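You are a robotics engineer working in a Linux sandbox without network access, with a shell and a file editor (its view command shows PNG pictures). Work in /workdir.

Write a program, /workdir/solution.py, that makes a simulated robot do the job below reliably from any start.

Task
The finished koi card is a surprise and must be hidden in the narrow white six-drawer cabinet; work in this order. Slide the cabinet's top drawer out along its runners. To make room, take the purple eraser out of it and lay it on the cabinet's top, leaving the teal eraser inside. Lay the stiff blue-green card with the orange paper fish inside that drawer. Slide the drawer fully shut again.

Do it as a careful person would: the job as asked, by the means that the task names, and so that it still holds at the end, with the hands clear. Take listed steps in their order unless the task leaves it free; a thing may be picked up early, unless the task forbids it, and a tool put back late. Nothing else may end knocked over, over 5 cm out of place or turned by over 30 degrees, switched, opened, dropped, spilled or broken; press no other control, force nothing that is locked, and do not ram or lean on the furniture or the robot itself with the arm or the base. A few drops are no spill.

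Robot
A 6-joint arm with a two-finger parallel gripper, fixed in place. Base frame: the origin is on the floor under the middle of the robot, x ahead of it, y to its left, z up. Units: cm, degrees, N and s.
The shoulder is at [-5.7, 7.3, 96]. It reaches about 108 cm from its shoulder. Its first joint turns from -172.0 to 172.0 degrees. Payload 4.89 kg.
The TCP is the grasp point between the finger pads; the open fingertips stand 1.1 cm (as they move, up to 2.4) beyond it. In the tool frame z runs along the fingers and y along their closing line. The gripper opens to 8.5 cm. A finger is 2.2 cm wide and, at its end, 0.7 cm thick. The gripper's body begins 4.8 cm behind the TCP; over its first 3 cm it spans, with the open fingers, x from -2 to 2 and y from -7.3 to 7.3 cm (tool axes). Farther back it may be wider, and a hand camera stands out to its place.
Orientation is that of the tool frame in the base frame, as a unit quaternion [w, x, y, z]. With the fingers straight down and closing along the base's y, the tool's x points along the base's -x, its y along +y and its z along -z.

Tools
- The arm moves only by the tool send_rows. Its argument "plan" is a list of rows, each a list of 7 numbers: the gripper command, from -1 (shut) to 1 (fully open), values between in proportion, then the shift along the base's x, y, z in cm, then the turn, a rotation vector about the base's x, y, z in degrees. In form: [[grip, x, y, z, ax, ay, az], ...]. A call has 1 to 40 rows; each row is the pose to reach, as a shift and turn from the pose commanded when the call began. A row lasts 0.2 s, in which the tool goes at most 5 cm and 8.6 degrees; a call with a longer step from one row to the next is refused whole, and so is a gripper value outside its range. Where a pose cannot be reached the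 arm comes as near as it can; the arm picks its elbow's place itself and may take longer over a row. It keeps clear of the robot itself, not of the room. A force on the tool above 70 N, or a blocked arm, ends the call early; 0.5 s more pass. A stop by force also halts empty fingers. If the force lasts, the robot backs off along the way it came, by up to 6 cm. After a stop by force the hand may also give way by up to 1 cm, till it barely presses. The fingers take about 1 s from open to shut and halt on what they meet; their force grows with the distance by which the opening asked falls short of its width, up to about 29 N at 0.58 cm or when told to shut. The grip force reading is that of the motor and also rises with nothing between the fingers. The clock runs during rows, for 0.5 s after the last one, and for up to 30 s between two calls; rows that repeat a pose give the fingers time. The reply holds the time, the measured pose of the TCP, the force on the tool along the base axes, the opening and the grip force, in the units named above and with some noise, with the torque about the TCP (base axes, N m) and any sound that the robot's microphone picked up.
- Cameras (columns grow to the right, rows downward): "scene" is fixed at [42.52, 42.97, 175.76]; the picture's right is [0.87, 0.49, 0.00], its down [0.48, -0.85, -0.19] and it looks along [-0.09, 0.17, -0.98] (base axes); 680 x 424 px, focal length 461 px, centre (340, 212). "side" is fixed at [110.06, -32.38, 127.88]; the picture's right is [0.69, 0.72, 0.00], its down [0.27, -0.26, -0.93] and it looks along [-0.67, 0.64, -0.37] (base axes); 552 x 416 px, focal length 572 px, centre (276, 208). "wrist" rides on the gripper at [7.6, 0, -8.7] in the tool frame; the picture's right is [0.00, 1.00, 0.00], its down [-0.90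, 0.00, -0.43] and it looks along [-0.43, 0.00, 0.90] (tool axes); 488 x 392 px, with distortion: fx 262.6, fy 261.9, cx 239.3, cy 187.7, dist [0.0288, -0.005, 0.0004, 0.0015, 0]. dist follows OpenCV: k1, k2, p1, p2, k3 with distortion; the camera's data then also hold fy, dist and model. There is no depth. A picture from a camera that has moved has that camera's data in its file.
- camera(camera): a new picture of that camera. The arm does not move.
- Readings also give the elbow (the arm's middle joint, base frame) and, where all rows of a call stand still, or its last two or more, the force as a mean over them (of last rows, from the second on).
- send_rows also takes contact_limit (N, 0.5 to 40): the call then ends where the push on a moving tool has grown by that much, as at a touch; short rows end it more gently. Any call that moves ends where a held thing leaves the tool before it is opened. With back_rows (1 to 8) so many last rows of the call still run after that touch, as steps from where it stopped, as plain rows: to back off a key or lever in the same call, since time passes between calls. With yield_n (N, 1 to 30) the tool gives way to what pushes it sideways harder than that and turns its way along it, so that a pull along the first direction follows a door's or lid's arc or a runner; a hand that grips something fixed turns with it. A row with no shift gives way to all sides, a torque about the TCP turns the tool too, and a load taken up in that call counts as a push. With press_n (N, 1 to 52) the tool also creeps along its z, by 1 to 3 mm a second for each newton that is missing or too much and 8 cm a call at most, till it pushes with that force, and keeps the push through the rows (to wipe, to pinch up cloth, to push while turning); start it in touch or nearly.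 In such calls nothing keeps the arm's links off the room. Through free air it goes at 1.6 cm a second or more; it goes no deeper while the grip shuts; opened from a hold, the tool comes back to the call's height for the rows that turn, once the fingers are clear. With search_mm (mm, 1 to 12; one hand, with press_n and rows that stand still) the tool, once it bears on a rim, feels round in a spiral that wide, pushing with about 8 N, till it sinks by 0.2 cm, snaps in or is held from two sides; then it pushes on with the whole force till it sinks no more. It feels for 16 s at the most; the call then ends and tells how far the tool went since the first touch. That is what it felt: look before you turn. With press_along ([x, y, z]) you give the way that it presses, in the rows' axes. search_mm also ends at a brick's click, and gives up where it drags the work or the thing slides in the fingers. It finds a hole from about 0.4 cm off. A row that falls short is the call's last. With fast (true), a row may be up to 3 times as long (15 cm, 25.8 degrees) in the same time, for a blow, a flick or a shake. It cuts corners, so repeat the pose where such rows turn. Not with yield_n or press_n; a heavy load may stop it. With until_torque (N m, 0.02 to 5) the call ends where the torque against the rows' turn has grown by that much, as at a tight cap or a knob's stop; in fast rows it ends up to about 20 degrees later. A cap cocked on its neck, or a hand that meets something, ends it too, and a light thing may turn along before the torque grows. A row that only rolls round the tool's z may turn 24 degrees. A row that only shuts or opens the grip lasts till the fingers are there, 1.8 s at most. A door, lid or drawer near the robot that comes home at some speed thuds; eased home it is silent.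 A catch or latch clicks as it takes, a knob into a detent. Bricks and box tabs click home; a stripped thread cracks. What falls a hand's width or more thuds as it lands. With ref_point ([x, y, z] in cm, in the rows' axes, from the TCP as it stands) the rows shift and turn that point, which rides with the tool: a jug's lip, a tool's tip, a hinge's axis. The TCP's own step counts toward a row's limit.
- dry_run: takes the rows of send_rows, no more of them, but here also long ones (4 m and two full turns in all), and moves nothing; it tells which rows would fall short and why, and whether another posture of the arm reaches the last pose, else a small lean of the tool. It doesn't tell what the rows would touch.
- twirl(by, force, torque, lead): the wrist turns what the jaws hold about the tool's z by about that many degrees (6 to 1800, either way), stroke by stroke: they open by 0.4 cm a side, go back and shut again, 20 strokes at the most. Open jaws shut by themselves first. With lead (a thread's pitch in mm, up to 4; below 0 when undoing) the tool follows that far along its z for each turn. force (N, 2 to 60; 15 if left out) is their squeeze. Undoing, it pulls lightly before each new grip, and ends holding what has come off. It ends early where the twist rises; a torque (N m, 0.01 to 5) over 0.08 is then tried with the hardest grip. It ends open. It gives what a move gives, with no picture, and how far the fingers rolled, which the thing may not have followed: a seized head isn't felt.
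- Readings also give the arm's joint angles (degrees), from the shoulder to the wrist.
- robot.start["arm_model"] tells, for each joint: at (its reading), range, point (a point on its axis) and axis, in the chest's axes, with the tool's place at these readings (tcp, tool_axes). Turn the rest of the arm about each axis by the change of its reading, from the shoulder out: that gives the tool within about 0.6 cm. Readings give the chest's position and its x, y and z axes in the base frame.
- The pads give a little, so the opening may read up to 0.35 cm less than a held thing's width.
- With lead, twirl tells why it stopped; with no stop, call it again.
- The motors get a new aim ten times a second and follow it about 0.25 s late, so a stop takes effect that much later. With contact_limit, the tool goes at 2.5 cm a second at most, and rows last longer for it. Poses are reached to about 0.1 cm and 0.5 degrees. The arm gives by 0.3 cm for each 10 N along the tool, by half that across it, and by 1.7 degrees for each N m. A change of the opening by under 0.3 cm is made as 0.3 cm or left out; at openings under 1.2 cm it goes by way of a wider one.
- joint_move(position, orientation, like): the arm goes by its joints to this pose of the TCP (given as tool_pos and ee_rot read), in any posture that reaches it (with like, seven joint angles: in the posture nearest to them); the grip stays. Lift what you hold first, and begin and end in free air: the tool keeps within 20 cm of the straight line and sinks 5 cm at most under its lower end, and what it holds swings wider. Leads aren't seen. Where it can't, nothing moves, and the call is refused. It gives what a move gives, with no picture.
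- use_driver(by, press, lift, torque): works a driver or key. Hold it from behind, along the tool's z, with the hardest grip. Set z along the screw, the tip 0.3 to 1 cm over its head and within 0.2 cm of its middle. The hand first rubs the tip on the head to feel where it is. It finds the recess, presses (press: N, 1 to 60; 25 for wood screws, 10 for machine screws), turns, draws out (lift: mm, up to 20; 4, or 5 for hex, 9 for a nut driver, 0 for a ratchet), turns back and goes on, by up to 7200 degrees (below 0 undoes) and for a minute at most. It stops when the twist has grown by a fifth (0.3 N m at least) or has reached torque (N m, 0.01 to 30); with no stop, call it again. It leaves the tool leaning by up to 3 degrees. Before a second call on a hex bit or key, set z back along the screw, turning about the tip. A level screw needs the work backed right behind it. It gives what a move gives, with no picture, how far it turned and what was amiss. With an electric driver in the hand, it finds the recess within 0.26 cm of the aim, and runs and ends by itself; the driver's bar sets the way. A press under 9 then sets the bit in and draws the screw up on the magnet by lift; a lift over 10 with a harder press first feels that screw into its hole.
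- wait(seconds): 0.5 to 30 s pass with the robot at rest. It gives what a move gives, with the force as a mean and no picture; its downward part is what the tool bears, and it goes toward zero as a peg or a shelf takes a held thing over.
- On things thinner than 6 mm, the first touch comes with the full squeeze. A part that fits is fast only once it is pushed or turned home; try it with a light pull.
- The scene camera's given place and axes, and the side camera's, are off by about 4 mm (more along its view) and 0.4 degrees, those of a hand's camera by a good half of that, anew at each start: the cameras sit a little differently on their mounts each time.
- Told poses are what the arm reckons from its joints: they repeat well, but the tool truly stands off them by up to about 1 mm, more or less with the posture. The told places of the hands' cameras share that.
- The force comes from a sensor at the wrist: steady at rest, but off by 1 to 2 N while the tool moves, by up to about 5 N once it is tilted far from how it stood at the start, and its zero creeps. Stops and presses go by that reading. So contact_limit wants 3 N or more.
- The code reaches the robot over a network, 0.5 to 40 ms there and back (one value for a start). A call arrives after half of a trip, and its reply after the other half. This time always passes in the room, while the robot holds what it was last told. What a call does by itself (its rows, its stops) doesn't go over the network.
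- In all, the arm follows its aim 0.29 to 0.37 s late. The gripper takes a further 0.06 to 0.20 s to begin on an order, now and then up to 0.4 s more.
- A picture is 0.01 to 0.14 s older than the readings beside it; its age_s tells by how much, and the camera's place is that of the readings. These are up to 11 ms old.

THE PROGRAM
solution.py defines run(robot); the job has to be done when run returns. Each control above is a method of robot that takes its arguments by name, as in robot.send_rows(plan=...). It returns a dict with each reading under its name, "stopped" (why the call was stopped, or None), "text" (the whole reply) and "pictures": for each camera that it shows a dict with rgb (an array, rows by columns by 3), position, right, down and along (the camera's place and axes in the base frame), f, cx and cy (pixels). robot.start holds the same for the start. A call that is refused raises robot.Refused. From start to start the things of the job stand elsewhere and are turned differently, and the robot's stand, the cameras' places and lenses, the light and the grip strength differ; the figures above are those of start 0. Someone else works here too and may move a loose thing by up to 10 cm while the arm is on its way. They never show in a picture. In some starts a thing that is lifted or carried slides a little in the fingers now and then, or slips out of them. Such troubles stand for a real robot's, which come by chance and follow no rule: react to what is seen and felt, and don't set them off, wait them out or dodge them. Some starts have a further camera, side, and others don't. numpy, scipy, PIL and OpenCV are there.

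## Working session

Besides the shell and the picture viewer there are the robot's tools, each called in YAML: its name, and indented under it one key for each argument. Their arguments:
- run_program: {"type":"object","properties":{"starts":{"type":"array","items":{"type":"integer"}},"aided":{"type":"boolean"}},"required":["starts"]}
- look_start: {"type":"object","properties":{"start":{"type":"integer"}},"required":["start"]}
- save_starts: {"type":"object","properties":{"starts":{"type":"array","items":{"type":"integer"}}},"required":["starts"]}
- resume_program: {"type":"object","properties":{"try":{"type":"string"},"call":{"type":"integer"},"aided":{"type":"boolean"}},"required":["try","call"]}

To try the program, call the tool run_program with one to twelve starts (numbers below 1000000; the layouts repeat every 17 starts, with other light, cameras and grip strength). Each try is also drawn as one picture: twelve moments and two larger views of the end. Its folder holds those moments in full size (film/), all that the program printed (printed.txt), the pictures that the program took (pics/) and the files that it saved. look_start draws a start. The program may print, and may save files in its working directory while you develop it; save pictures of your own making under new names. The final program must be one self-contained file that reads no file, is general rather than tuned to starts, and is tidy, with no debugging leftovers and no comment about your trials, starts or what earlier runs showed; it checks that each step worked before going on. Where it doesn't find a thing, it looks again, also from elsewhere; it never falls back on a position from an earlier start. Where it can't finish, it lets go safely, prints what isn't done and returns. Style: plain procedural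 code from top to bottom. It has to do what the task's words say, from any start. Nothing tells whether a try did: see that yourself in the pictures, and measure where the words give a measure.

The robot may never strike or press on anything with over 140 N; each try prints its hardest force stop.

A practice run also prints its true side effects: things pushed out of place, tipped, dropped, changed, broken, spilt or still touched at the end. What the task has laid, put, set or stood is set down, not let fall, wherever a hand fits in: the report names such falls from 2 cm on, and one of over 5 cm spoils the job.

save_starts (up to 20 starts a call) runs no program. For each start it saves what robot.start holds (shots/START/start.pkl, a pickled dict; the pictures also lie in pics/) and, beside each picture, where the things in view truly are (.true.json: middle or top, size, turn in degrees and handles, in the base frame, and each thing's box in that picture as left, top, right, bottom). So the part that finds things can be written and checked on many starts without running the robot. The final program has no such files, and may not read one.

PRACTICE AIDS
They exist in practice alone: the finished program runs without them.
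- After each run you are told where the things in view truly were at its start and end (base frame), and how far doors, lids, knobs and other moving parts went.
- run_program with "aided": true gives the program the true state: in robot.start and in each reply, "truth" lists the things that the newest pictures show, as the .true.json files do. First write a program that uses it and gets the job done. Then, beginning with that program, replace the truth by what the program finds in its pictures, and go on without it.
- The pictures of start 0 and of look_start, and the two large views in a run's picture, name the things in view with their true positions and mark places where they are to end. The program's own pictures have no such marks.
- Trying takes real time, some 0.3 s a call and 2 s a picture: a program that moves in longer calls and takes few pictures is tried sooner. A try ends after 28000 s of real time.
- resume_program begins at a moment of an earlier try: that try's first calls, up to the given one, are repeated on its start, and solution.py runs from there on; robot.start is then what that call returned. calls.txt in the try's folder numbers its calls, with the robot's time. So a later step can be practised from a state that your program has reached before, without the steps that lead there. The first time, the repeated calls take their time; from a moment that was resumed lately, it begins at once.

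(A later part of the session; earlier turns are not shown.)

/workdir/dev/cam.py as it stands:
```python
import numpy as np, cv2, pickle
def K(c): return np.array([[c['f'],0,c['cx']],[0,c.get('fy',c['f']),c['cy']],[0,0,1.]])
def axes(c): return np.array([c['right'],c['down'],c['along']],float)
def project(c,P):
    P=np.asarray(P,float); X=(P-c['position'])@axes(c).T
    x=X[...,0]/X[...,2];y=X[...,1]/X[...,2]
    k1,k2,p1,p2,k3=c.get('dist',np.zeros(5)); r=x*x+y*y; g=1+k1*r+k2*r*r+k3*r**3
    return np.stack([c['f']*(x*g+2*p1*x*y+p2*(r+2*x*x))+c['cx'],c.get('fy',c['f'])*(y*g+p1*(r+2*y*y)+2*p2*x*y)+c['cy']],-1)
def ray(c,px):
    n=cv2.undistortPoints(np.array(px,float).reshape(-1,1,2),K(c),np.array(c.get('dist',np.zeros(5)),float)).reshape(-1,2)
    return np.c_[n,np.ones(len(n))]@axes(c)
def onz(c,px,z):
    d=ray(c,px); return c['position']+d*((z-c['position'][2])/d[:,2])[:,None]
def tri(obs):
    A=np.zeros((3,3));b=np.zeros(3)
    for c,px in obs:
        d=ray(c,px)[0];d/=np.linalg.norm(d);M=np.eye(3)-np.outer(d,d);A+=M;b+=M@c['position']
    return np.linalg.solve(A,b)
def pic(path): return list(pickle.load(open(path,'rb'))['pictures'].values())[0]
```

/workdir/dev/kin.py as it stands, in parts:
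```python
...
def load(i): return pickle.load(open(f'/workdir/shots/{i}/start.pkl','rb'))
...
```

View /workdir/pics/model.png

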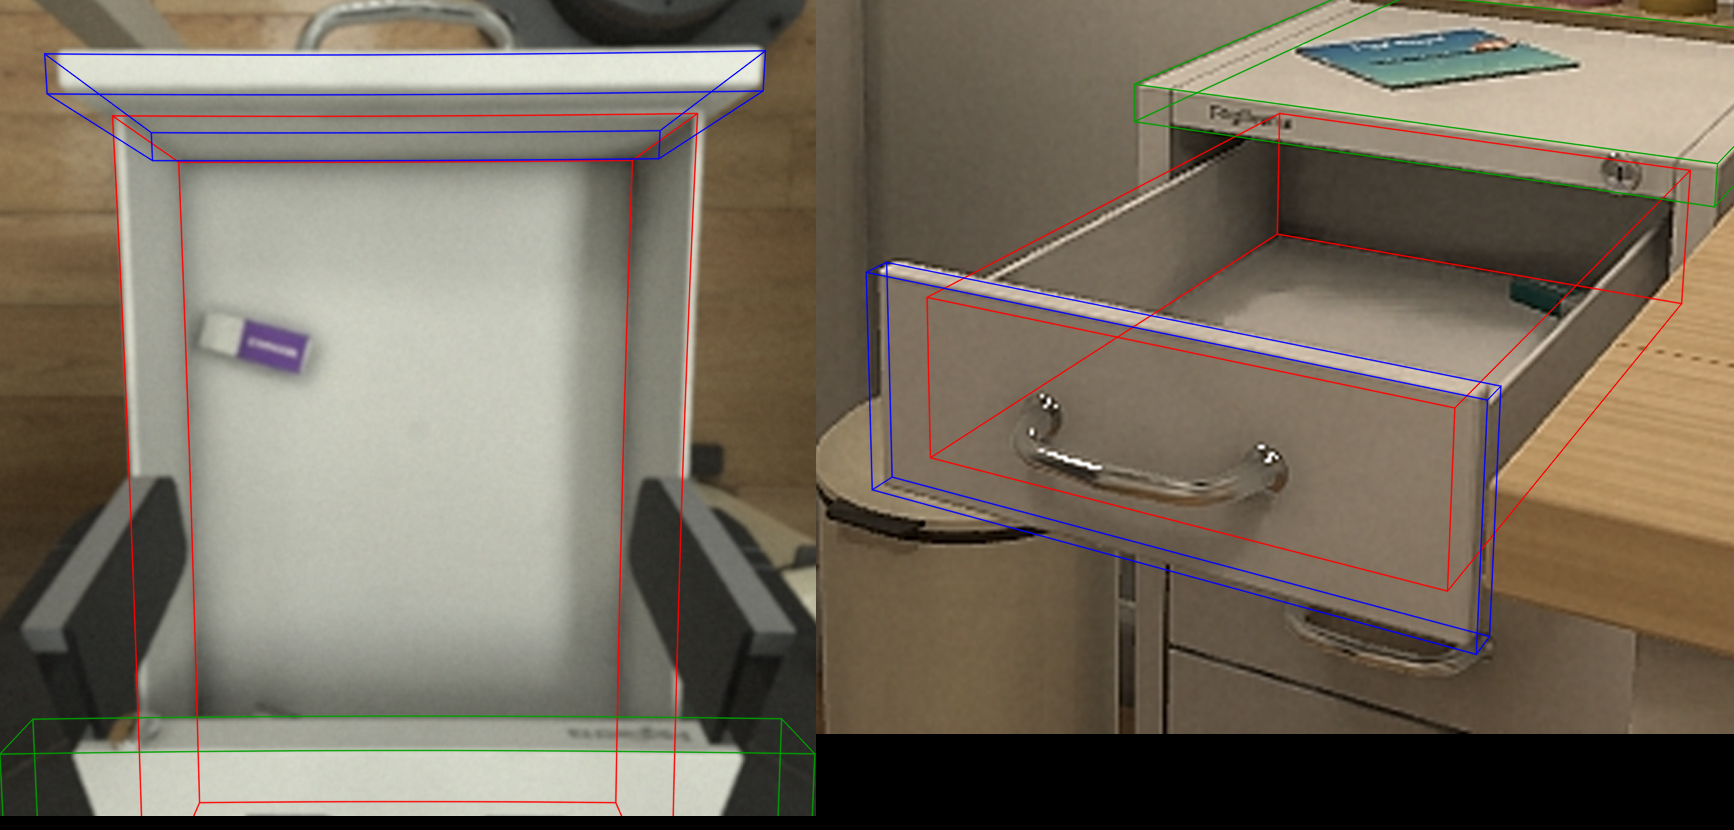

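```bash
cd /workdir/dev; cat > p1_head.py <<'E'
"""Hide the koi card in the top drawer of the white cabinet.

Open the drawer, lay the purple eraser on the cabinet, slide the card over the front edge, pinch it,
lay it in the drawer and shut the drawer.

Units are cm, degrees and N. Once the cabinet is found, places are given in its frame: the origin is on
the floor under the middle of its front, x runs to the right, y into the cabinet and z up.
"""
import itertools

import cv2
import numpy as np
from scipy import ndimage
from scipy.spatial.transform import Rotation

X, Y, Z = np.eye(3)

# The cabinet and the things of the job.
TOP_Z, TOP_WIDTH, TOP_DEPTH = 72.0, 34.0, 45.0
RACK_Y = 28.5                                   # the tape rack stands on the top from here on
RAIL_Z = 69.7                                   # lower edge of the rail over the drawer
HANDLE = np.array([0.0, -4.0, 64.4])
TRAVEL = 36.5
FLOOR_Z, WALL_Z, PANEL_Z = 59.9, 67.3, 69.6     # the drawer's floor, walls and front panel
INNER_X, INNER_FRONT, INNER_BACK = 13.0, 2.0, 41.2
CARD_LENGTH, CARD_WIDTH, CARD_THICK = 14.0, 10.8, 0.35
ERASER_LENGTH, ERASER_WIDTH, ERASER_THICK = 6.2, 2.2, 1.2

# What is known so far: the cabinet's frame, the last readings, the grip asked for, the drawer's place.
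state = {}


class GiveUp(Exception):
    """A step that could not be finished."""


# ---------------------------------------------------------------- geometry

def turn(axis, degrees):
    return Rotation.from_rotvec(np.radians(degrees) * np.asarray(axis, float)).as_matrix()


def heading(degrees):
    return turn(Z, degrees) @ X


def wrap(degrees, period=360.0):
    return (degrees + period / 2) % period - period / 2


def rotation_between(start, end):
    return np.degrees(Rotation.from_matrix(end @ start.T).as_rotvec())


def fingers_down(closing):
    """The tool's axes with the fingers straight down, closing along the given heading."""
    y = heading(closing)
    return np.column_stack([np.cross(y, -Z), y, -Z])


def to_base(point, axes):
    return state['origin'] + state['axes'] @ point, state['axes'] @ axes


def from_base(point, axes):
    return state['axes'].T @ (point - state['origin']), state['axes'].T @ axes


E
cat > p2_vision.py <<'E'
# ---------------------------------------------------------------- pictures

def project(picture, points):
    """Pixels of points in the cabinet's frame; points behind the camera fall outside the picture."""
    base = state['origin'] + np.asarray(points, float) @ state['axes'].T
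    seen = (base - picture['position']) @ np.array([picture['right'], picture['down'], picture['along']]).T
    depth = np.maximum(seen[..., 2], 1e-3)
    x, y = np.clip(seen[..., 0] / depth, -2, 2), np.clip(seen[..., 1] / depth, -2, 2)
    k1, k2, p1, p2, k3 = picture.get('dist', np.zeros(5))
    r = x * x + y * y
    gain = 1 + k1 * r + k2 * r ** 2 + k3 * r ** 3
    column = picture['f'] * (x * gain + 2 * p1 * x * y + p2 * (r + 2 * x * x)) + picture['cx']
    row = picture.get('fy', picture['f']) * (y * gain + p1 * (r + 2 * y * y) + 2 * p2 * x * y) + picture['cy']
    return np.stack([column, row], -1)


def camera_place(picture):
    return from_base(np.asarray(picture['position'], float), np.eye(3))[0]


def plan_view(picture, z, xs, ys, step):
    """The picture laid onto the level plane at height z: its colours, where they are valid, and their places."""
    x, y = np.meshgrid(np.arange(xs[0], xs[1], step), np.arange(ys[0], ys[1], step))
    pixels = project(picture, np.dstack([x, y, np.full_like(x, z)])).astype(np.float32)
    rgb = cv2.GaussianBlur(np.asarray(picture['rgb'], np.float32), (0, 0), 0.6)
    height, width = rgb.shape[:2]
    valid = ((pixels > 0.5) & (pixels < [width - 1.5, height - 1.5])).all(-1)
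    rgb = cv2.remap(rgb, pixels[..., 0], pixels[..., 1], cv2.INTER_LINEAR, borderMode=cv2.BORDER_REPLICATE)
    return {'rgb': rgb + 4.0, 'valid': valid, 'x': x, 'y': y, 'step': step}


def sample(view, image, points):
    places = [(points[..., 1] - view['y'][0, 0]) / view['step'], (points[..., 0] - view['x'][0, 0]) / view['step']]
    return ndimage.map_coordinates(image.astype(np.float32), places, order=1, mode='nearest')


def brightness(view):
    return np.log(view['rgb'].mean(-1))


def balanced(view, region):
    """Red, green and blue as shares of the white that fills most of the region."""
    colours = view['rgb'][region & view['valid']]
    if len(colours) < 50:
        return np.zeros((3,) + region.shape, np.float32) + 1e-3
    level = colours.min(1)
    white = np.median(colours[level >= np.percentile(level, 60)], 0)
    return np.moveaxis(view['rgb'] / white, -1, 0)


def rectangle_candidates(view, image, size, contrast):
    """For each turn, the best place of a rectangle whose inside is higher than its outside: (score, x, y, yaw)."""
    step = view['step']
    dy, dx = np.gradient(cv2.GaussianBlur(image.astype(np.float32), (0, 0), 1.0))
    inside = ndimage.binary_erosion(view['valid'], iterations=3)
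    slope = (np.dstack([dx, dy]) * inside[..., None] * 2.8 / contrast).astype(np.float32)
    rows, columns = image.shape
    side = int(np.hypot(rows, columns))
    length, width = (int(round(s / step / 2)) for s in size)
    found = []
    for yaw in np.arange(0, 180, 2.0):
        axes = turn(Z, yaw)[:2, :2]
        shift = np.array([columns, rows]) / 2 - axes @ [side / 2, side / 2]
        turned = cv2.warpAffine(slope, np.column_stack([axes, shift]), (side, side),
                                flags=cv2.INTER_LINEAR | cv2.WARP_INVERSE_MAP)
        along, across = np.moveaxis(turned @ axes.astype(np.float32), -1, 0)
        score = np.zeros((side, side), np.float32)
        for sign in (1, -1):
            ends = np.clip(sign * along - np.abs(across), 0, 1)
            flanks = np.clip(sign * across - np.abs(along), 0, 1)
            score += np.roll(cv2.blur(ends, (1, 2 * width + 1)), sign * length, 1) / 4
            score += np.roll(cv2.blur(flanks, (2 * length + 1, 1)), sign * width, 0) / 4
        row, column = np.unravel_index(score.argmax(), score.shape)
        place = (axes @ [column, row] + shift) * step + [view['x'][0, 0], view['y'][0, 0]]
        found.append((float(score.max()), place[0], place[1], yaw))
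    return sorted(found, reverse=True)


def fit_rectangle(view, image, middle, yaw, size, contrast, reach):
    """Draw a rectangle onto the edges near it. Gives its middle, its yaw and the share seen of each side."""
    middle = np.array(middle, float)
    spread = np.linspace(-0.94, 0.94, 40)
    for span in (reach, reach / 2, max(reach / 4, 3 * view['step'])):
        offsets = np.arange(-span, span + 1e-6, view['step'] / 3)
        equations, misses, edges = [], [], []
        for side in range(4):
            normal, tangent = heading(yaw + 90 * side)[:2], heading(yaw + 90 * side + 90)[:2]
            along = spread * size[1 - side % 2] / 2
            points = middle + normal * size[side % 2] / 2 + along[:, None] * tangent
            probes = points[:, None] + offsets[:, None] * normal
            gap = 1.5 * view['step'] * normal
            drop = sample(view, image, probes - gap) - sample(view, image, probes + gap)
            drop *= sample(view, view['valid'], probes + gap) * sample(view, view['valid'], probes - gap) > 0.99
            misses.append(offsets[drop.argmax(1)])
            edges.append(drop.max(1) > contrast / 2)
            equations.append(np.column_stack([np.tile(normal, (len(along), 1)), -along, np.ones_like(along)]))
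        equations, misses, edges = np.vstack(equations), np.concatenate(misses), np.concatenate(edges)
        change = np.zeros(4)
        for scale in np.geomspace(span, 1.5 * view['step'], 8):
            weights = edges / (1 + ((misses - equations @ change) / scale) ** 2) ** 2
            change = np.linalg.solve(equations.T @ (weights[:, None] * equations) + np.diag([0.1, 0.1, 1, 3]),
                                     equations.T @ (weights * misses))
        middle, yaw = middle + change[:2], yaw + np.degrees(change[2])
    agree = edges & (np.abs(misses - equations @ change) < 2.5 * view['step'])
    return middle, yaw, agree.reshape(4, -1).mean(1)


def cabinet_guesses(picture):
    """Possible frames of the cabinet, the likeliest first, from a picture that may show its top anywhere."""
    state['origin'], state['axes'] = np.zeros(3), np.eye(3)
    view = plan_view(picture, TOP_Z, (-130, 140), (-135, 135), 2.0)
    if view['valid'].sum() < 200:
        return []
    xs, ys = view['x'][view['valid']], view['y'][view['valid']]
    view = plan_view(picture, TOP_Z, (xs.min() - 10, xs.max() + 10), (ys.min() - 10, ys.max() + 10), 0.5)
    guesses = []
    for score, x, y, yaw in rectangle_candidates(view, brightness(view), (TOP_WIDTH, TOP_DEPTH), 0.15):
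        middle = np.array([x, y, 0.0])
        if heading(yaw + 90) @ middle < 0:
            yaw += 180
        origin = middle - heading(yaw + 90) * TOP_DEPTH / 2
        new = all(np.linalg.norm(origin - o) > 5 or abs(wrap(yaw - a)) > 15 for o, a, _ in guesses)
        if score > 0.25 and new and 45 < np.linalg.norm(origin) < 100:
            guesses.append((origin, yaw, score))
    return guesses[:3]


def refine_cabinet(picture):
    """Set the cabinet's frame by the edges of its top. False if the front and both sides aren't there."""
    view = plan_view(picture, TOP_Z, (-23, 23), (-6, 27), 0.12)
    middle, yaw, seen = fit_rectangle(view, brightness(view), (0, TOP_DEPTH / 2), 0.0,
                                      (TOP_WIDTH, TOP_DEPTH), 0.1, 1.6)
    if seen[3] < 0.45 or min(seen[0], seen[2]) < 0.12:
        return False
    front = np.append(middle, 0) - heading(yaw + 90) * TOP_DEPTH / 2
    state['origin'], state['axes'] = to_base(front, turn(Z, yaw))
    return True


def blobs(view, mask):
    """The patches of a mask, the largest first: area, middle, yaw of the long side, length and width."""
    labels, count = ndimage.label(mask & view['valid'])
    found = []
    for index, window in enumerate(ndimage.find_objects(labels), 1):
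        part = labels[window] == index
        area = part.sum() * view['step'] ** 2
        if area > 0.8:
            points = np.column_stack([view['x'][window][part], view['y'][window][part]]).astype(np.float32)
            middle, (length, width), yaw = cv2.minAreaRect(points)
            if width > length:
                length, width, yaw = width, length, yaw + 90
            found.append({'area': area, 'middle': np.array(middle), 'yaw': yaw, 'length': length, 'width': width})
    return sorted(found, key=lambda blob: -blob['area'])


def top_view(picture, height):
    view = plan_view(picture, TOP_Z + height, (-26, 26), (-10, RACK_Y + 2), 0.12)
    on_top = (np.abs(view['x']) < TOP_WIDTH / 2) & (view['y'] > 0) & (view['y'] < RACK_Y)
    return view, on_top


def drawer_view(picture, height):
    """A plan view inside the drawer, valid only where the line of sight passes under the cabinet's rail."""
    front, back = INNER_FRONT - state['drawer'], INNER_BACK - state['drawer']
    view = plan_view(picture, FLOOR_Z + height, (-INNER_X - 4, INNER_X + 4), (front - 4, back + 4), 0.1)
    eye = camera_place(picture)
    for z in (RAIL_Z, TOP_Z):
        share = (z - FLOOR_Z - height) / (eye[2] - FLOOR_Z - height)
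        view['valid'] &= view['y'] + share * (eye[1] - view['y']) < 0
    return view, (np.abs(view['x']) < INNER_X) & (view['y'] > front) & (view['y'] < back)


def find_card(view, region):
    """The card lying level in the view: its middle, and the yaw of its long axis, pointing to the fish."""
    red, green, blue = balanced(view, region)
    cool = np.maximum(green, blue)
    tint = np.clip((cool - red) / (cool + 0.1), 0, 0.3) * (green > red)
    patches = [b for b in blobs(view, tint > 0.14) if b['area'] > 40]
    if not patches:
        return None
    size = (CARD_LENGTH, CARD_WIDTH)
    starts = [(patches[0]['middle'], patches[0]['yaw'] + extra) for extra in (0, 90)]
    middle, yaw, seen = max((fit_rectangle(view, tint, *start, size, 0.15, 2.0) for start in starts),
                            key=lambda fit: fit[2].sum())
    if seen.sum() < 2.6:
        coarse = {key: value[::3, ::3] if key != 'step' else 3 * value for key, value in view.items()}
        _, x, y, yaw = rectangle_candidates(coarse, tint[::3, ::3], size, 0.15)[0]
        middle, yaw, seen = fit_rectangle(view, tint, (x, y), yaw, size, 0.15, 1.0)
    if seen.sum() < 2.0 or max(seen[0], seen[2]) < 0.4 or max(seen[1], seen[3]) < 0.4:
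        return None
    offsets = np.dstack([view['x'], view['y']]) - middle
    along, across = offsets @ heading(yaw)[:2], offsets @ heading(yaw + 90)[:2]
    fish = (np.abs(along) < 6.5) & (np.abs(across) < 2.5) & (red > 1.25 * green) & (red > 1.4 * blue) & view['valid']
    if fish.sum() * view['step'] ** 2 < 0.4:
        return None
    return {'middle': middle, 'yaw': wrap(yaw + (180 if along[fish].mean() < 0 else 0)), 'seen': seen}


def find_eraser(view, region, colour):
    """An eraser, found by its sleeve: its middle and the yaw from the sleeve to the bare rubber."""
    red, green, blue = balanced(view, region)
    if colour == 'purple':
        mask = (blue > 1.3 * green) & (red > 1.08 * green) & (blue > 0.95 * red) & (blue > 0.1)
    else:
        mask = (green > 1.35 * red) & (blue > 1.25 * red) & (blue < 1.3 * green) & (green > 0.06)
    mask = ndimage.binary_closing(ndimage.binary_opening(mask, iterations=1), iterations=4)
    for sleeve in blobs(view, mask):
        if 2.0 < sleeve['area'] < 17 and 2.6 < sleeve['length'] < 5.8 and sample(view, region, sleeve['middle'][None])[0]:
            break
    else:
        return None
    light = brightness(view)
    along, across = np.meshgrid(np.linspace(2.4, 3.7, 8), np.linspace(-0.6, 0.6, 5))
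    signs = []
    for yaw in (sleeve['yaw'], sleeve['yaw'] + 180):
        def level(forward, aside):
            points = sleeve['middle'] + forward[..., None] * heading(yaw)[:2] + aside[..., None] * heading(yaw + 90)[:2]
            return sample(view, light, points)
        rim = np.linspace(1.1, 1.9, 5)[:, None] + 0 * along
        signs.append((level(along, across).mean() - (level(along, rim).min(0) + level(along, -rim).min(0)).mean() / 2, yaw))
    yaw = max(signs)[1]
    return {'middle': sleeve['middle'] + 0.95 * heading(yaw)[:2], 'yaw': wrap(yaw), 'signs': signs, 'sleeve': sleeve}


E
cat > t_vis.py <<'E'
import sys,pickle,json,time
exec(open('p1_head.py').read()+open('p2_vision.py').read())
np.set_printoptions(precision=2,suppress=True,linewidth=200)
def truth(i):
    d={}
    for c in ['scene','wrist','side']:
        for t in json.load(open(f'/workdir/shots/{i}/pics/000_{c}.true.json'))['things']: d[t['name']]=t
    return d
for i in range(17):
    s=pickle.load(open(f'/workdir/shots/{i}/start.pkl','rb')); T=truth(i)
    yaw=T['paper cabinet top']['yaw']; o=np.array(T['paper cabinet top']['top'])*[1,1,0]-22.5*heading(yaw+90)
    t=time.time(); G=cabinet_guesses(s['pictures']['scene']); t=time.time()-t
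    g=G[0]; line=f"{i:2d} {t:.1f}s coarse {(g[0]-o)[:2]} {wrap(g[1]-yaw):.0f} {[round(x[2],2) for x in G]}"
    state['origin'],state['axes']=g[0],turn(Z,g[1])
    p=pickle.load(open(f'/workdir/data/top_{i}.pkl','rb'))['pictures']['wrist']
    ok=refine_cabinet(p)
    line+=f" fine {ok} {(state['origin']-o)[:2]} {wrap(np.degrees(np.arctan2(state['axes'][1,0],state['axes'][0,0]))-yaw):.2f}"
    for pp in (p,s['pictures']['scene']):
        c=find_card(*top_view(pp,CARD_THICK)); k=T['koi slider card']
        if c: line+=f" | card {to_base(np.append(c['middle'],0),np.eye(3))[0][:2]-k['centre'][:2]} {wrap(c['yaw']+yaw-k['yaw']-180):.1f} {c['seen'].sum():.1f}"
        else: line+=' | none'
    print(line)
E
python3 t_vis.py
```

```text
 0 0.5s coarse [-0.5 -1.1] 0 [0.77, 0.61, 0.55] fine True [ 0.06 -0.26] -0.21 | card [-0.05 -0.14] 0.2 3.9 | card [-0.21 -0.71] 0.3 3.8
 1 0.4s coarse [ 0.  -1.6] 0 [0.89, 0.56, 0.4] fine False [ 0.  -1.6] 0.00 | card [-0.14 -0.12] -0.0 3.9 | card [-0.14 -1.3 ] 0.2 3.9
 2 0.6s coarse [-0.5 -0.1] 0 [0.79, 0.59, 0.58] fine True [-0.07  0.1 ] 0.36 | card [-0.09  0.19] -0.8 3.9 | card [-0.43  0.33] -0.6 3.9
 3 0.4s coarse [-0.25 -0.85] 0 [0.88, 0.64, 0.53] fine True [-0.03 -0.06] -0.36 | card [-0.16 -0.02] 0.8 3.9 | card [-0.27 -0.48] 0.5 3.9
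 4 0.3s coarse [-0.5 -0.6] 0 [0.89, 0.54, 0.51] fine True [ 0.1  -0.11] -0.53 | card [ 0.05 -0.08] 0.2 3.6 | card [-0.14 -0.08] 0.2 3.9
 5 0.4s coarse [-0.75 -1.35] 0 [0.93, 0.57, 0.45] fine True [ 0.3  -0.58] -0.26 | card [ 0.15 -0.47] 0.6 3.9 | card [-0.58 -0.84] 0.4 3.9
 6 0.3s coarse [-1.05  0.06] -1 [0.89, 0.5, 0.4] fine True [ 0.19 -0.2 ] 0.42 | card [ 0.2 -0.1] 0.4 3.9 | card [-0.26  0.09] -0.3 3.9
 7 0.3s coarse [ 0.5 -1.1] 0 [0.9, 0.52, 0.46] fine True [-0.04 -0.04] 0.24 | card [0.17 0.03] 0.2 3.9 | card [ 0.27 -0.52] 0.2 3.9
 8 0.4s coarse [ 0.5 -0.1] 0 [0.64, 0.51, 0.49] fine True [-0.38 -0.17] -0.10 | card [0.01 0.3 ] 0.6 3.9 | card [0.52 0.26] 0.9 3.9
 9 0.3s coarse [-0.5 -1.1] 0 [0.95, 0.54, 0.53] fine True [-0.17 -0.09] -0.27 | card [0.16 0.17] -0.2 3.9 | card [-0.34 -0.54] -0.7 3.9
10 0.4s coarse [-0.25 -0.85] 0 [0.88, 0.56, 0.53] fine True [ 0.38 -0.09] 1.44 | card [ 0.18 -0.02] -1.5 3.9 | card [-0.21 -0.37] -1.2 3.9
11 0.3s coarse [ 0.  -0.1] 0 [0.9, 0.53, 0.46] fine True [ 0.56 -0.35] -0.03 | card [0.2  0.02] -0.0 3.9 | card [-0.44  0.34] -0.4 3.9
12 0.3s coarse [1.25 0.15] 0 [0.94, 0.54, 0.47] fine True [ 0.07 -0.15] 0.36 | card [ 0.07 -0.03] 0.0 4.0 | card [1.  0.5] -0.7 3.9
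13 0.5s coarse [-0.25  0.65] 0 [0.85, 0.53, 0.46] fine True [0.09 0.11] 0.12 | card [0.03 0.03] 0.5 3.9 | card [0.06 0.81] 0.0 3.9
14 0.6s coarse [-0.25 -0.35] 0 [0.91, 0.57, 0.45] fine True [ 0.09 -0.21] -0.56 | card [ 0.09 -0.09] 1.0 4.0 | card [-0.29 -0.2 ] 0.7 3.9
15 0.4s coarse [-0.75 -0.35] 0 [0.93, 0.53, 0.52] fine True [-0.08 -0.22] 0.05 | card [-0.04 -0.24] -0.1 3.9 | card [-0.07 -0.05] 0.5 3.9
16 0.5s coarse [-0.25  0.65] 0 [0.9, 0.63, 0.54] fine True [ 0.18 -0.04] 0.37 | card [ 0.23 -0.17] -0.2 3.9 | card [-0.24  0.97] -0.3 3.8
```

```bash
cd /workdir/dev; python3 - <<'E'
from cam import *
ims=[pic(f'/workdir/data/top_{i}.pkl')['rgb'] for i in (10,11,5)]
cv2.imwrite('/workdir/pics/tops.png',np.hstack(ims)[:,:,::-1])
E
```

```text
(no output)
```

View /workdir/pics/tops.png

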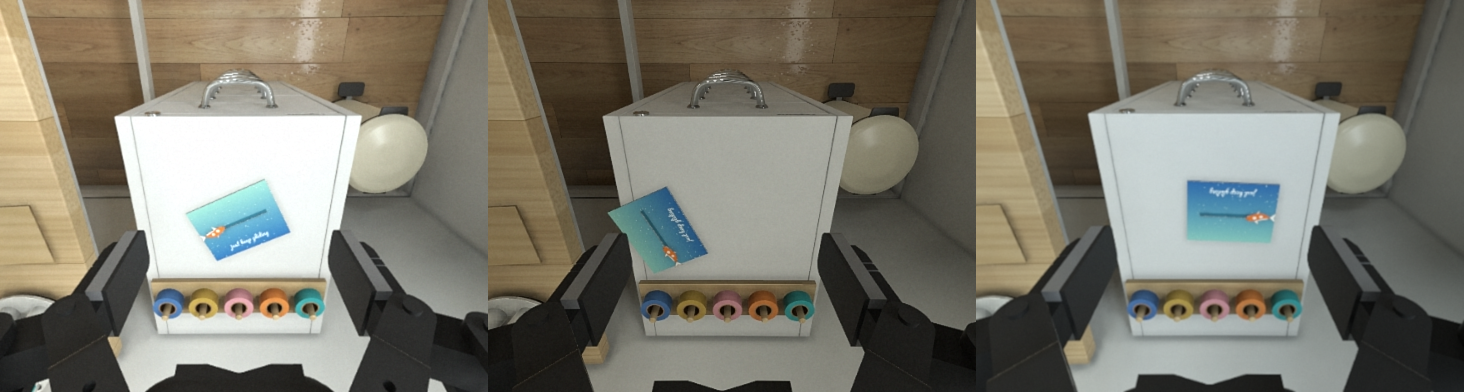

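```bash
cd /workdir/dev; python3 - <<'E'
s=open('p2_vision.py').read()
a=s.index('def refine_cabinet'); b=s.index('def blobs')
s=s[:a]+'''def whiteness(view, region):
    """High on white paint, low on whatever is darker or coloured; thin seams are wiped out."""
    level = ndimage.grey_closing(balanced(view, region).min(0), size=int(0.8 / view['step']) | 1)
    return np.clip(level, 0.62, 0.95)


def refine_cabinet(picture):
    """Set the cabinet's frame by the edges of its top. False if the front and both sides aren't there."""
    view, on_top = top_view(picture, 0.0)
    middle, yaw, seen = fit_rectangle(view, whiteness(view, on_top), (0, TOP_DEPTH / 2), 0.0,
                                      (TOP_WIDTH, TOP_DEPTH), 0.08, 3.5)
    if seen[3] < 0.45 or min(seen[0], seen[2]) < 0.15:
        return False
    front = np.append(middle, 0) - heading(yaw + 90) * TOP_DEPTH / 2
    state['origin'], state['axes'] = to_base(front, turn(Z, yaw))
    return True


'''+s[b:]
s=s.replace("for span in (reach, reach / 2, max(reach / 4, 3 * view['step'])):","for span in np.geomspace(reach, 3 * view['step'], 4):")
open('p2_vision.py','w').write(s)
E
python3 t_vis.py | cut -c1-135
cat > t_er.py <<'E'
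import sys,pickle,json,time
exec(open('p1_head.py').read()+open('p2_vision.py').read())
np.set_printoptions(precision=2,suppress=True,linewidth=200)
for i in range(17):
    r=pickle.load(open(f'/workdir/data/drawer_{i}.pkl','rb')); T={t['name']:t for t in r['truth']}; E=[t for t in r['truth'] if t['name']=='eraser']
    yaw=T['paper cabinet top']['yaw']; o=np.array(T['paper cabinet top']['top'])*[1,1,0]-22.5*heading(yaw+90)
    state.update(origin=o,axes=turn(Z,yaw),drawer=T['top paper cabinet drawer']['now'])
    line=f'{i:2d}'
    for p in (r['pictures']['wrist'],pickle.load(open(f'/workdir/data/scene_open_{i}.pkl','rb'))['pictures']['scene']):
      for col,k in zip(('purple','teal'),E):
        e=find_eraser(*drawer_view(p,0.6),col)
        if e: line+=f" | {to_base(np.append(e['middle'],0),np.eye(3))[0][:2]-k['centre'][:2]} {wrap(e['yaw']+yaw-k['yaw']):.0f} {abs(e['signs'][0][0]-e['signs'][1][0]):.2f} {e['sleeve']['length']:.1f}x{e['sleeve']['width']:.1f}"
        else: line+=' | none'
    print(line)
E
python3 t_er.py
```

```text
 0 0.5s coarse [-0.5 -1.1] 0 [0.77, 0.61, 0.55] fine True [ 0.01 -0.36] 0.06 | card [-0.05 -0.14] -0.0 3.9 | card [-0.21 -0.71] 0.0 3.8
 1 0.4s coarse [ 0.  -1.6] 0 [0.89, 0.56, 0.4] fine True [-0.2  -0.26] -0.07 | card [-0.14 -0.12] 0.0 3.9 | card [-0.14 -1.29] 0.3 3.9
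 2 0.6s coarse [-0.5 -0.1] 0 [0.79, 0.59, 0.58] fine True [-0.13 -0.05] 0.11 | card [-0.09  0.18] -0.4 3.9 | card [-0.42  0.34] -0.3 3.
 3 0.3s coarse [-0.25 -0.85] 0 [0.88, 0.64, 0.53] fine True [-0.11 -0.11] 0.08 | card [-0.16 -0.02] 0.4 3.9 | card [-0.27 -0.48] 0.2 3.
 4 0.3s coarse [-0.5 -0.6] 0 [0.89, 0.54, 0.51] fine True [-0.02 -0.17] 0.03 | card [ 0.05 -0.09] -0.4 3.6 | card [-0.13 -0.08] -0.4 3.
 5 0.4s coarse [-0.75 -1.35] 0 [0.93, 0.57, 0.45] fine True [ 0.09 -0.58] -0.07 | card [ 0.15 -0.47] 0.4 3.9 | card [-0.58 -0.85] 0.3 3
 6 0.3s coarse [-1.05  0.06] -1 [0.89, 0.5, 0.4] fine True [ 0.06 -0.18] 0.06 | card [ 0.2 -0.1] 0.7 3.9 | card [-0.26  0.09] 0.0 3.9
 7 0.3s coarse [ 0.5 -1.1] 0 [0.9, 0.52, 0.46] fine True [ 0.04 -0.01] 0.17 | card [0.17 0.03] 0.3 3.9 | card [ 0.26 -0.52] 0.3 3.9
 8 0.5s coarse [ 0.5 -0.1] 0 [0.64, 0.51, 0.49] fine True [0.03 0.17] 0.02 | card [0.01 0.3 ] 0.5 3.9 | card [0.52 0.26] 0.8 3.9
 9 0.3s coarse [-0.5 -1.1] 0 [0.95, 0.54, 0.53] fine True [0.03 0.09] 0.02 | card [0.16 0.17] -0.5 3.9 | card [-0.33 -0.54] -1.1 3.9
10 0.5s coarse [-0.25 -0.85] 0 [0.88, 0.56, 0.53] fine True [ 0.16 -0.19] 0.01 | card [ 0.18 -0.02] -0.1 3.9 | card [-0.21 -0.38] 0.2 3
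11 0.3s coarse [ 0.  -0.1] 0 [0.9, 0.53, 0.46] fine True [ 0.07 -0.09] 0.02 | card [0.2  0.02] -0.1 4.0 | card [-0.44  0.34] -0.5 3.9
12 0.3s coarse [1.25 0.15] 0 [0.94, 0.54, 0.47] fine True [-0.03 -0.29] 0.20 | card [ 0.07 -0.03] 0.2 4.0 | card [1.  0.5] -0.5 3.9
13 0.4s coarse [-0.25  0.65] 0 [0.85, 0.53, 0.46] fine True [ 0.01 -0.02] 0.19 | card [0.03 0.03] 0.4 3.9 | card [0.05 0.8 ] 0.0 3.9
14 0.6s coarse [-0.25 -0.35] 0 [0.91, 0.57, 0.45] fine True [ 0.06 -0.28] 0.10 | card [ 0.09 -0.09] 0.4 4.0 | card [-0.28 -0.2 ] -0.0 3
15 0.3s coarse [-0.75 -0.35] 0 [0.93, 0.53, 0.52] fine True [-0.15 -0.32] -0.09 | card [-0.04 -0.24] 0.2 3.9 | card [-0.07 -0.04] 0.7 3
16 0.5s coarse [-0.25  0.65] 0 [0.9, 0.63, 0.54] fine True [ 0.06 -0.2 ] 0.06 | card [ 0.23 -0.15] 0.1 3.9 | card [-0.24  0.97] 0.1 3.9
 0 | [-0.06 -0.17] -0 0.33 3.7x2.4 | [-0.18 -0.09] -0 0.33 3.7x2.6 | none | [-0.46 -0.65] -0 0.31 3.5x2.2
 1 | [-0.11 -0.12] 0 0.27 3.7x2.3 | [-0.26  0.02] -0 0.26 3.6x2.8 | [-0.21 -1.2 ] -0 0.21 3.5x2.1 | none
 2 | [0.12 0.23] 1 0.38 3.8x2.3 | [-0.31  0.32] -0 0.34 3.7x2.6 | [-0.27  0.33] 1 0.23 3.7x2.2 | [-0.62  0.46] 0 0.34 3.5x2.3
 3 | [-0.06  0.04] 0 0.32 3.7x2.5 | [-0.21  0.14] -1 0.32 3.7x2.7 | [-0.55 -0.14] -2 0.17 2.8x2.3 | none
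 4 | [0.07 0.24] -1 0.51 3.7x2.2 | [-0.14  0.26] -0 0.29 3.7x2.6 | [ 0.12 -0.03] -0 0.30 3.7x2.2 | [-0.08  0.01] -2 0.26 3.5x2.3
 5 | [ 0.2  -0.59] 0 0.38 3.8x2.3 | [-0.09 -0.2 ] -0 0.28 3.7x2.6 | [-0.63 -0.75] 1 0.90 3.6x2.2 | [-0.83 -0.6 ] -1 0.36 3.6x2.3
 6 | [0.36 0.08] 0 0.51 3.8x2.8 | [0.18 0.22] -2 0.60 3.8x3.0 | [-0.74  0.16] -36 0.13 3.4x1.8 | none
 7 | [ 0.07 -0.36] -0 0.41 3.8x2.3 | [0.   0.44] 2 0.38 3.8x3.1 | [ 0.35 -0.63] -1 0.52 3.4x2.2 | none
 8 | [0.11 0.18] -0 0.42 3.8x2.3 | [-0.04  0.5 ] -1 0.33 3.8x2.6 | none | [0.55 0.38] -1 0.32 3.6x2.1
 9 | [0.14 0.39] 0 0.36 3.7x2.4 | [-0.02  0.35] -2 0.28 3.7x2.5 | [-0.55 -0.44] -1 0.27 3.6x2.2 | [-0.65 -0.56] -2 0.28 3.6x2.2
10 | [0.2  0.04] 0 0.36 3.7x2.4 | [-0.03  0.18] -1 0.29 3.7x2.6 | [ 0.33 -2.06] -179 0.02 3.7x2.1 | [-0.29 -0.19] -1 0.24 3.3x2.0
11 | [0.2  0.02] 0 0.36 3.7x2.3 | [-0.01  0.21] -0 0.33 3.8x2.7 | [-0.7   0.27] 0 1.27 3.5x2.2 | [-0.86  0.53] -2 0.37 3.4x2.1
12 | [-0.24  0.2 ] -0 0.28 3.6x2.5 | [-0.29  0.03] -2 0.61 3.6x2.7 | [0.99 0.54] -1 0.55 3.6x2.2 | none
13 | [0.06 0.03] 1 0.29 3.7x2.3 | [-0.16  0.33] -0 0.28 3.7x2.6 | none | [-0.02  0.94] -2 0.23 3.5x2.3
14 | [0.2  0.15] -0 0.45 3.7x2.2 | [-0.13  0.12] 1 0.29 3.6x2.6 | none | [-0.63 -0.02] 1 0.10 3.4x2.1
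15 | [-0.16  0.29] -0 0.32 3.6x2.3 | [-0.26 -0.04] -0 0.30 3.6x2.7 | [0.04 0.02] 1 0.31 3.7x2.3 | [ 0.05 -0.3 ] 25 0.08 3.8x1.7
16 | [ 0.07 -0.14] -0 0.37 3.8x2.3 | [0.01 0.02] -0 0.32 3.7x2.7 | none | [-0.49  1.11] -2 0.24 3.3x2.1
```

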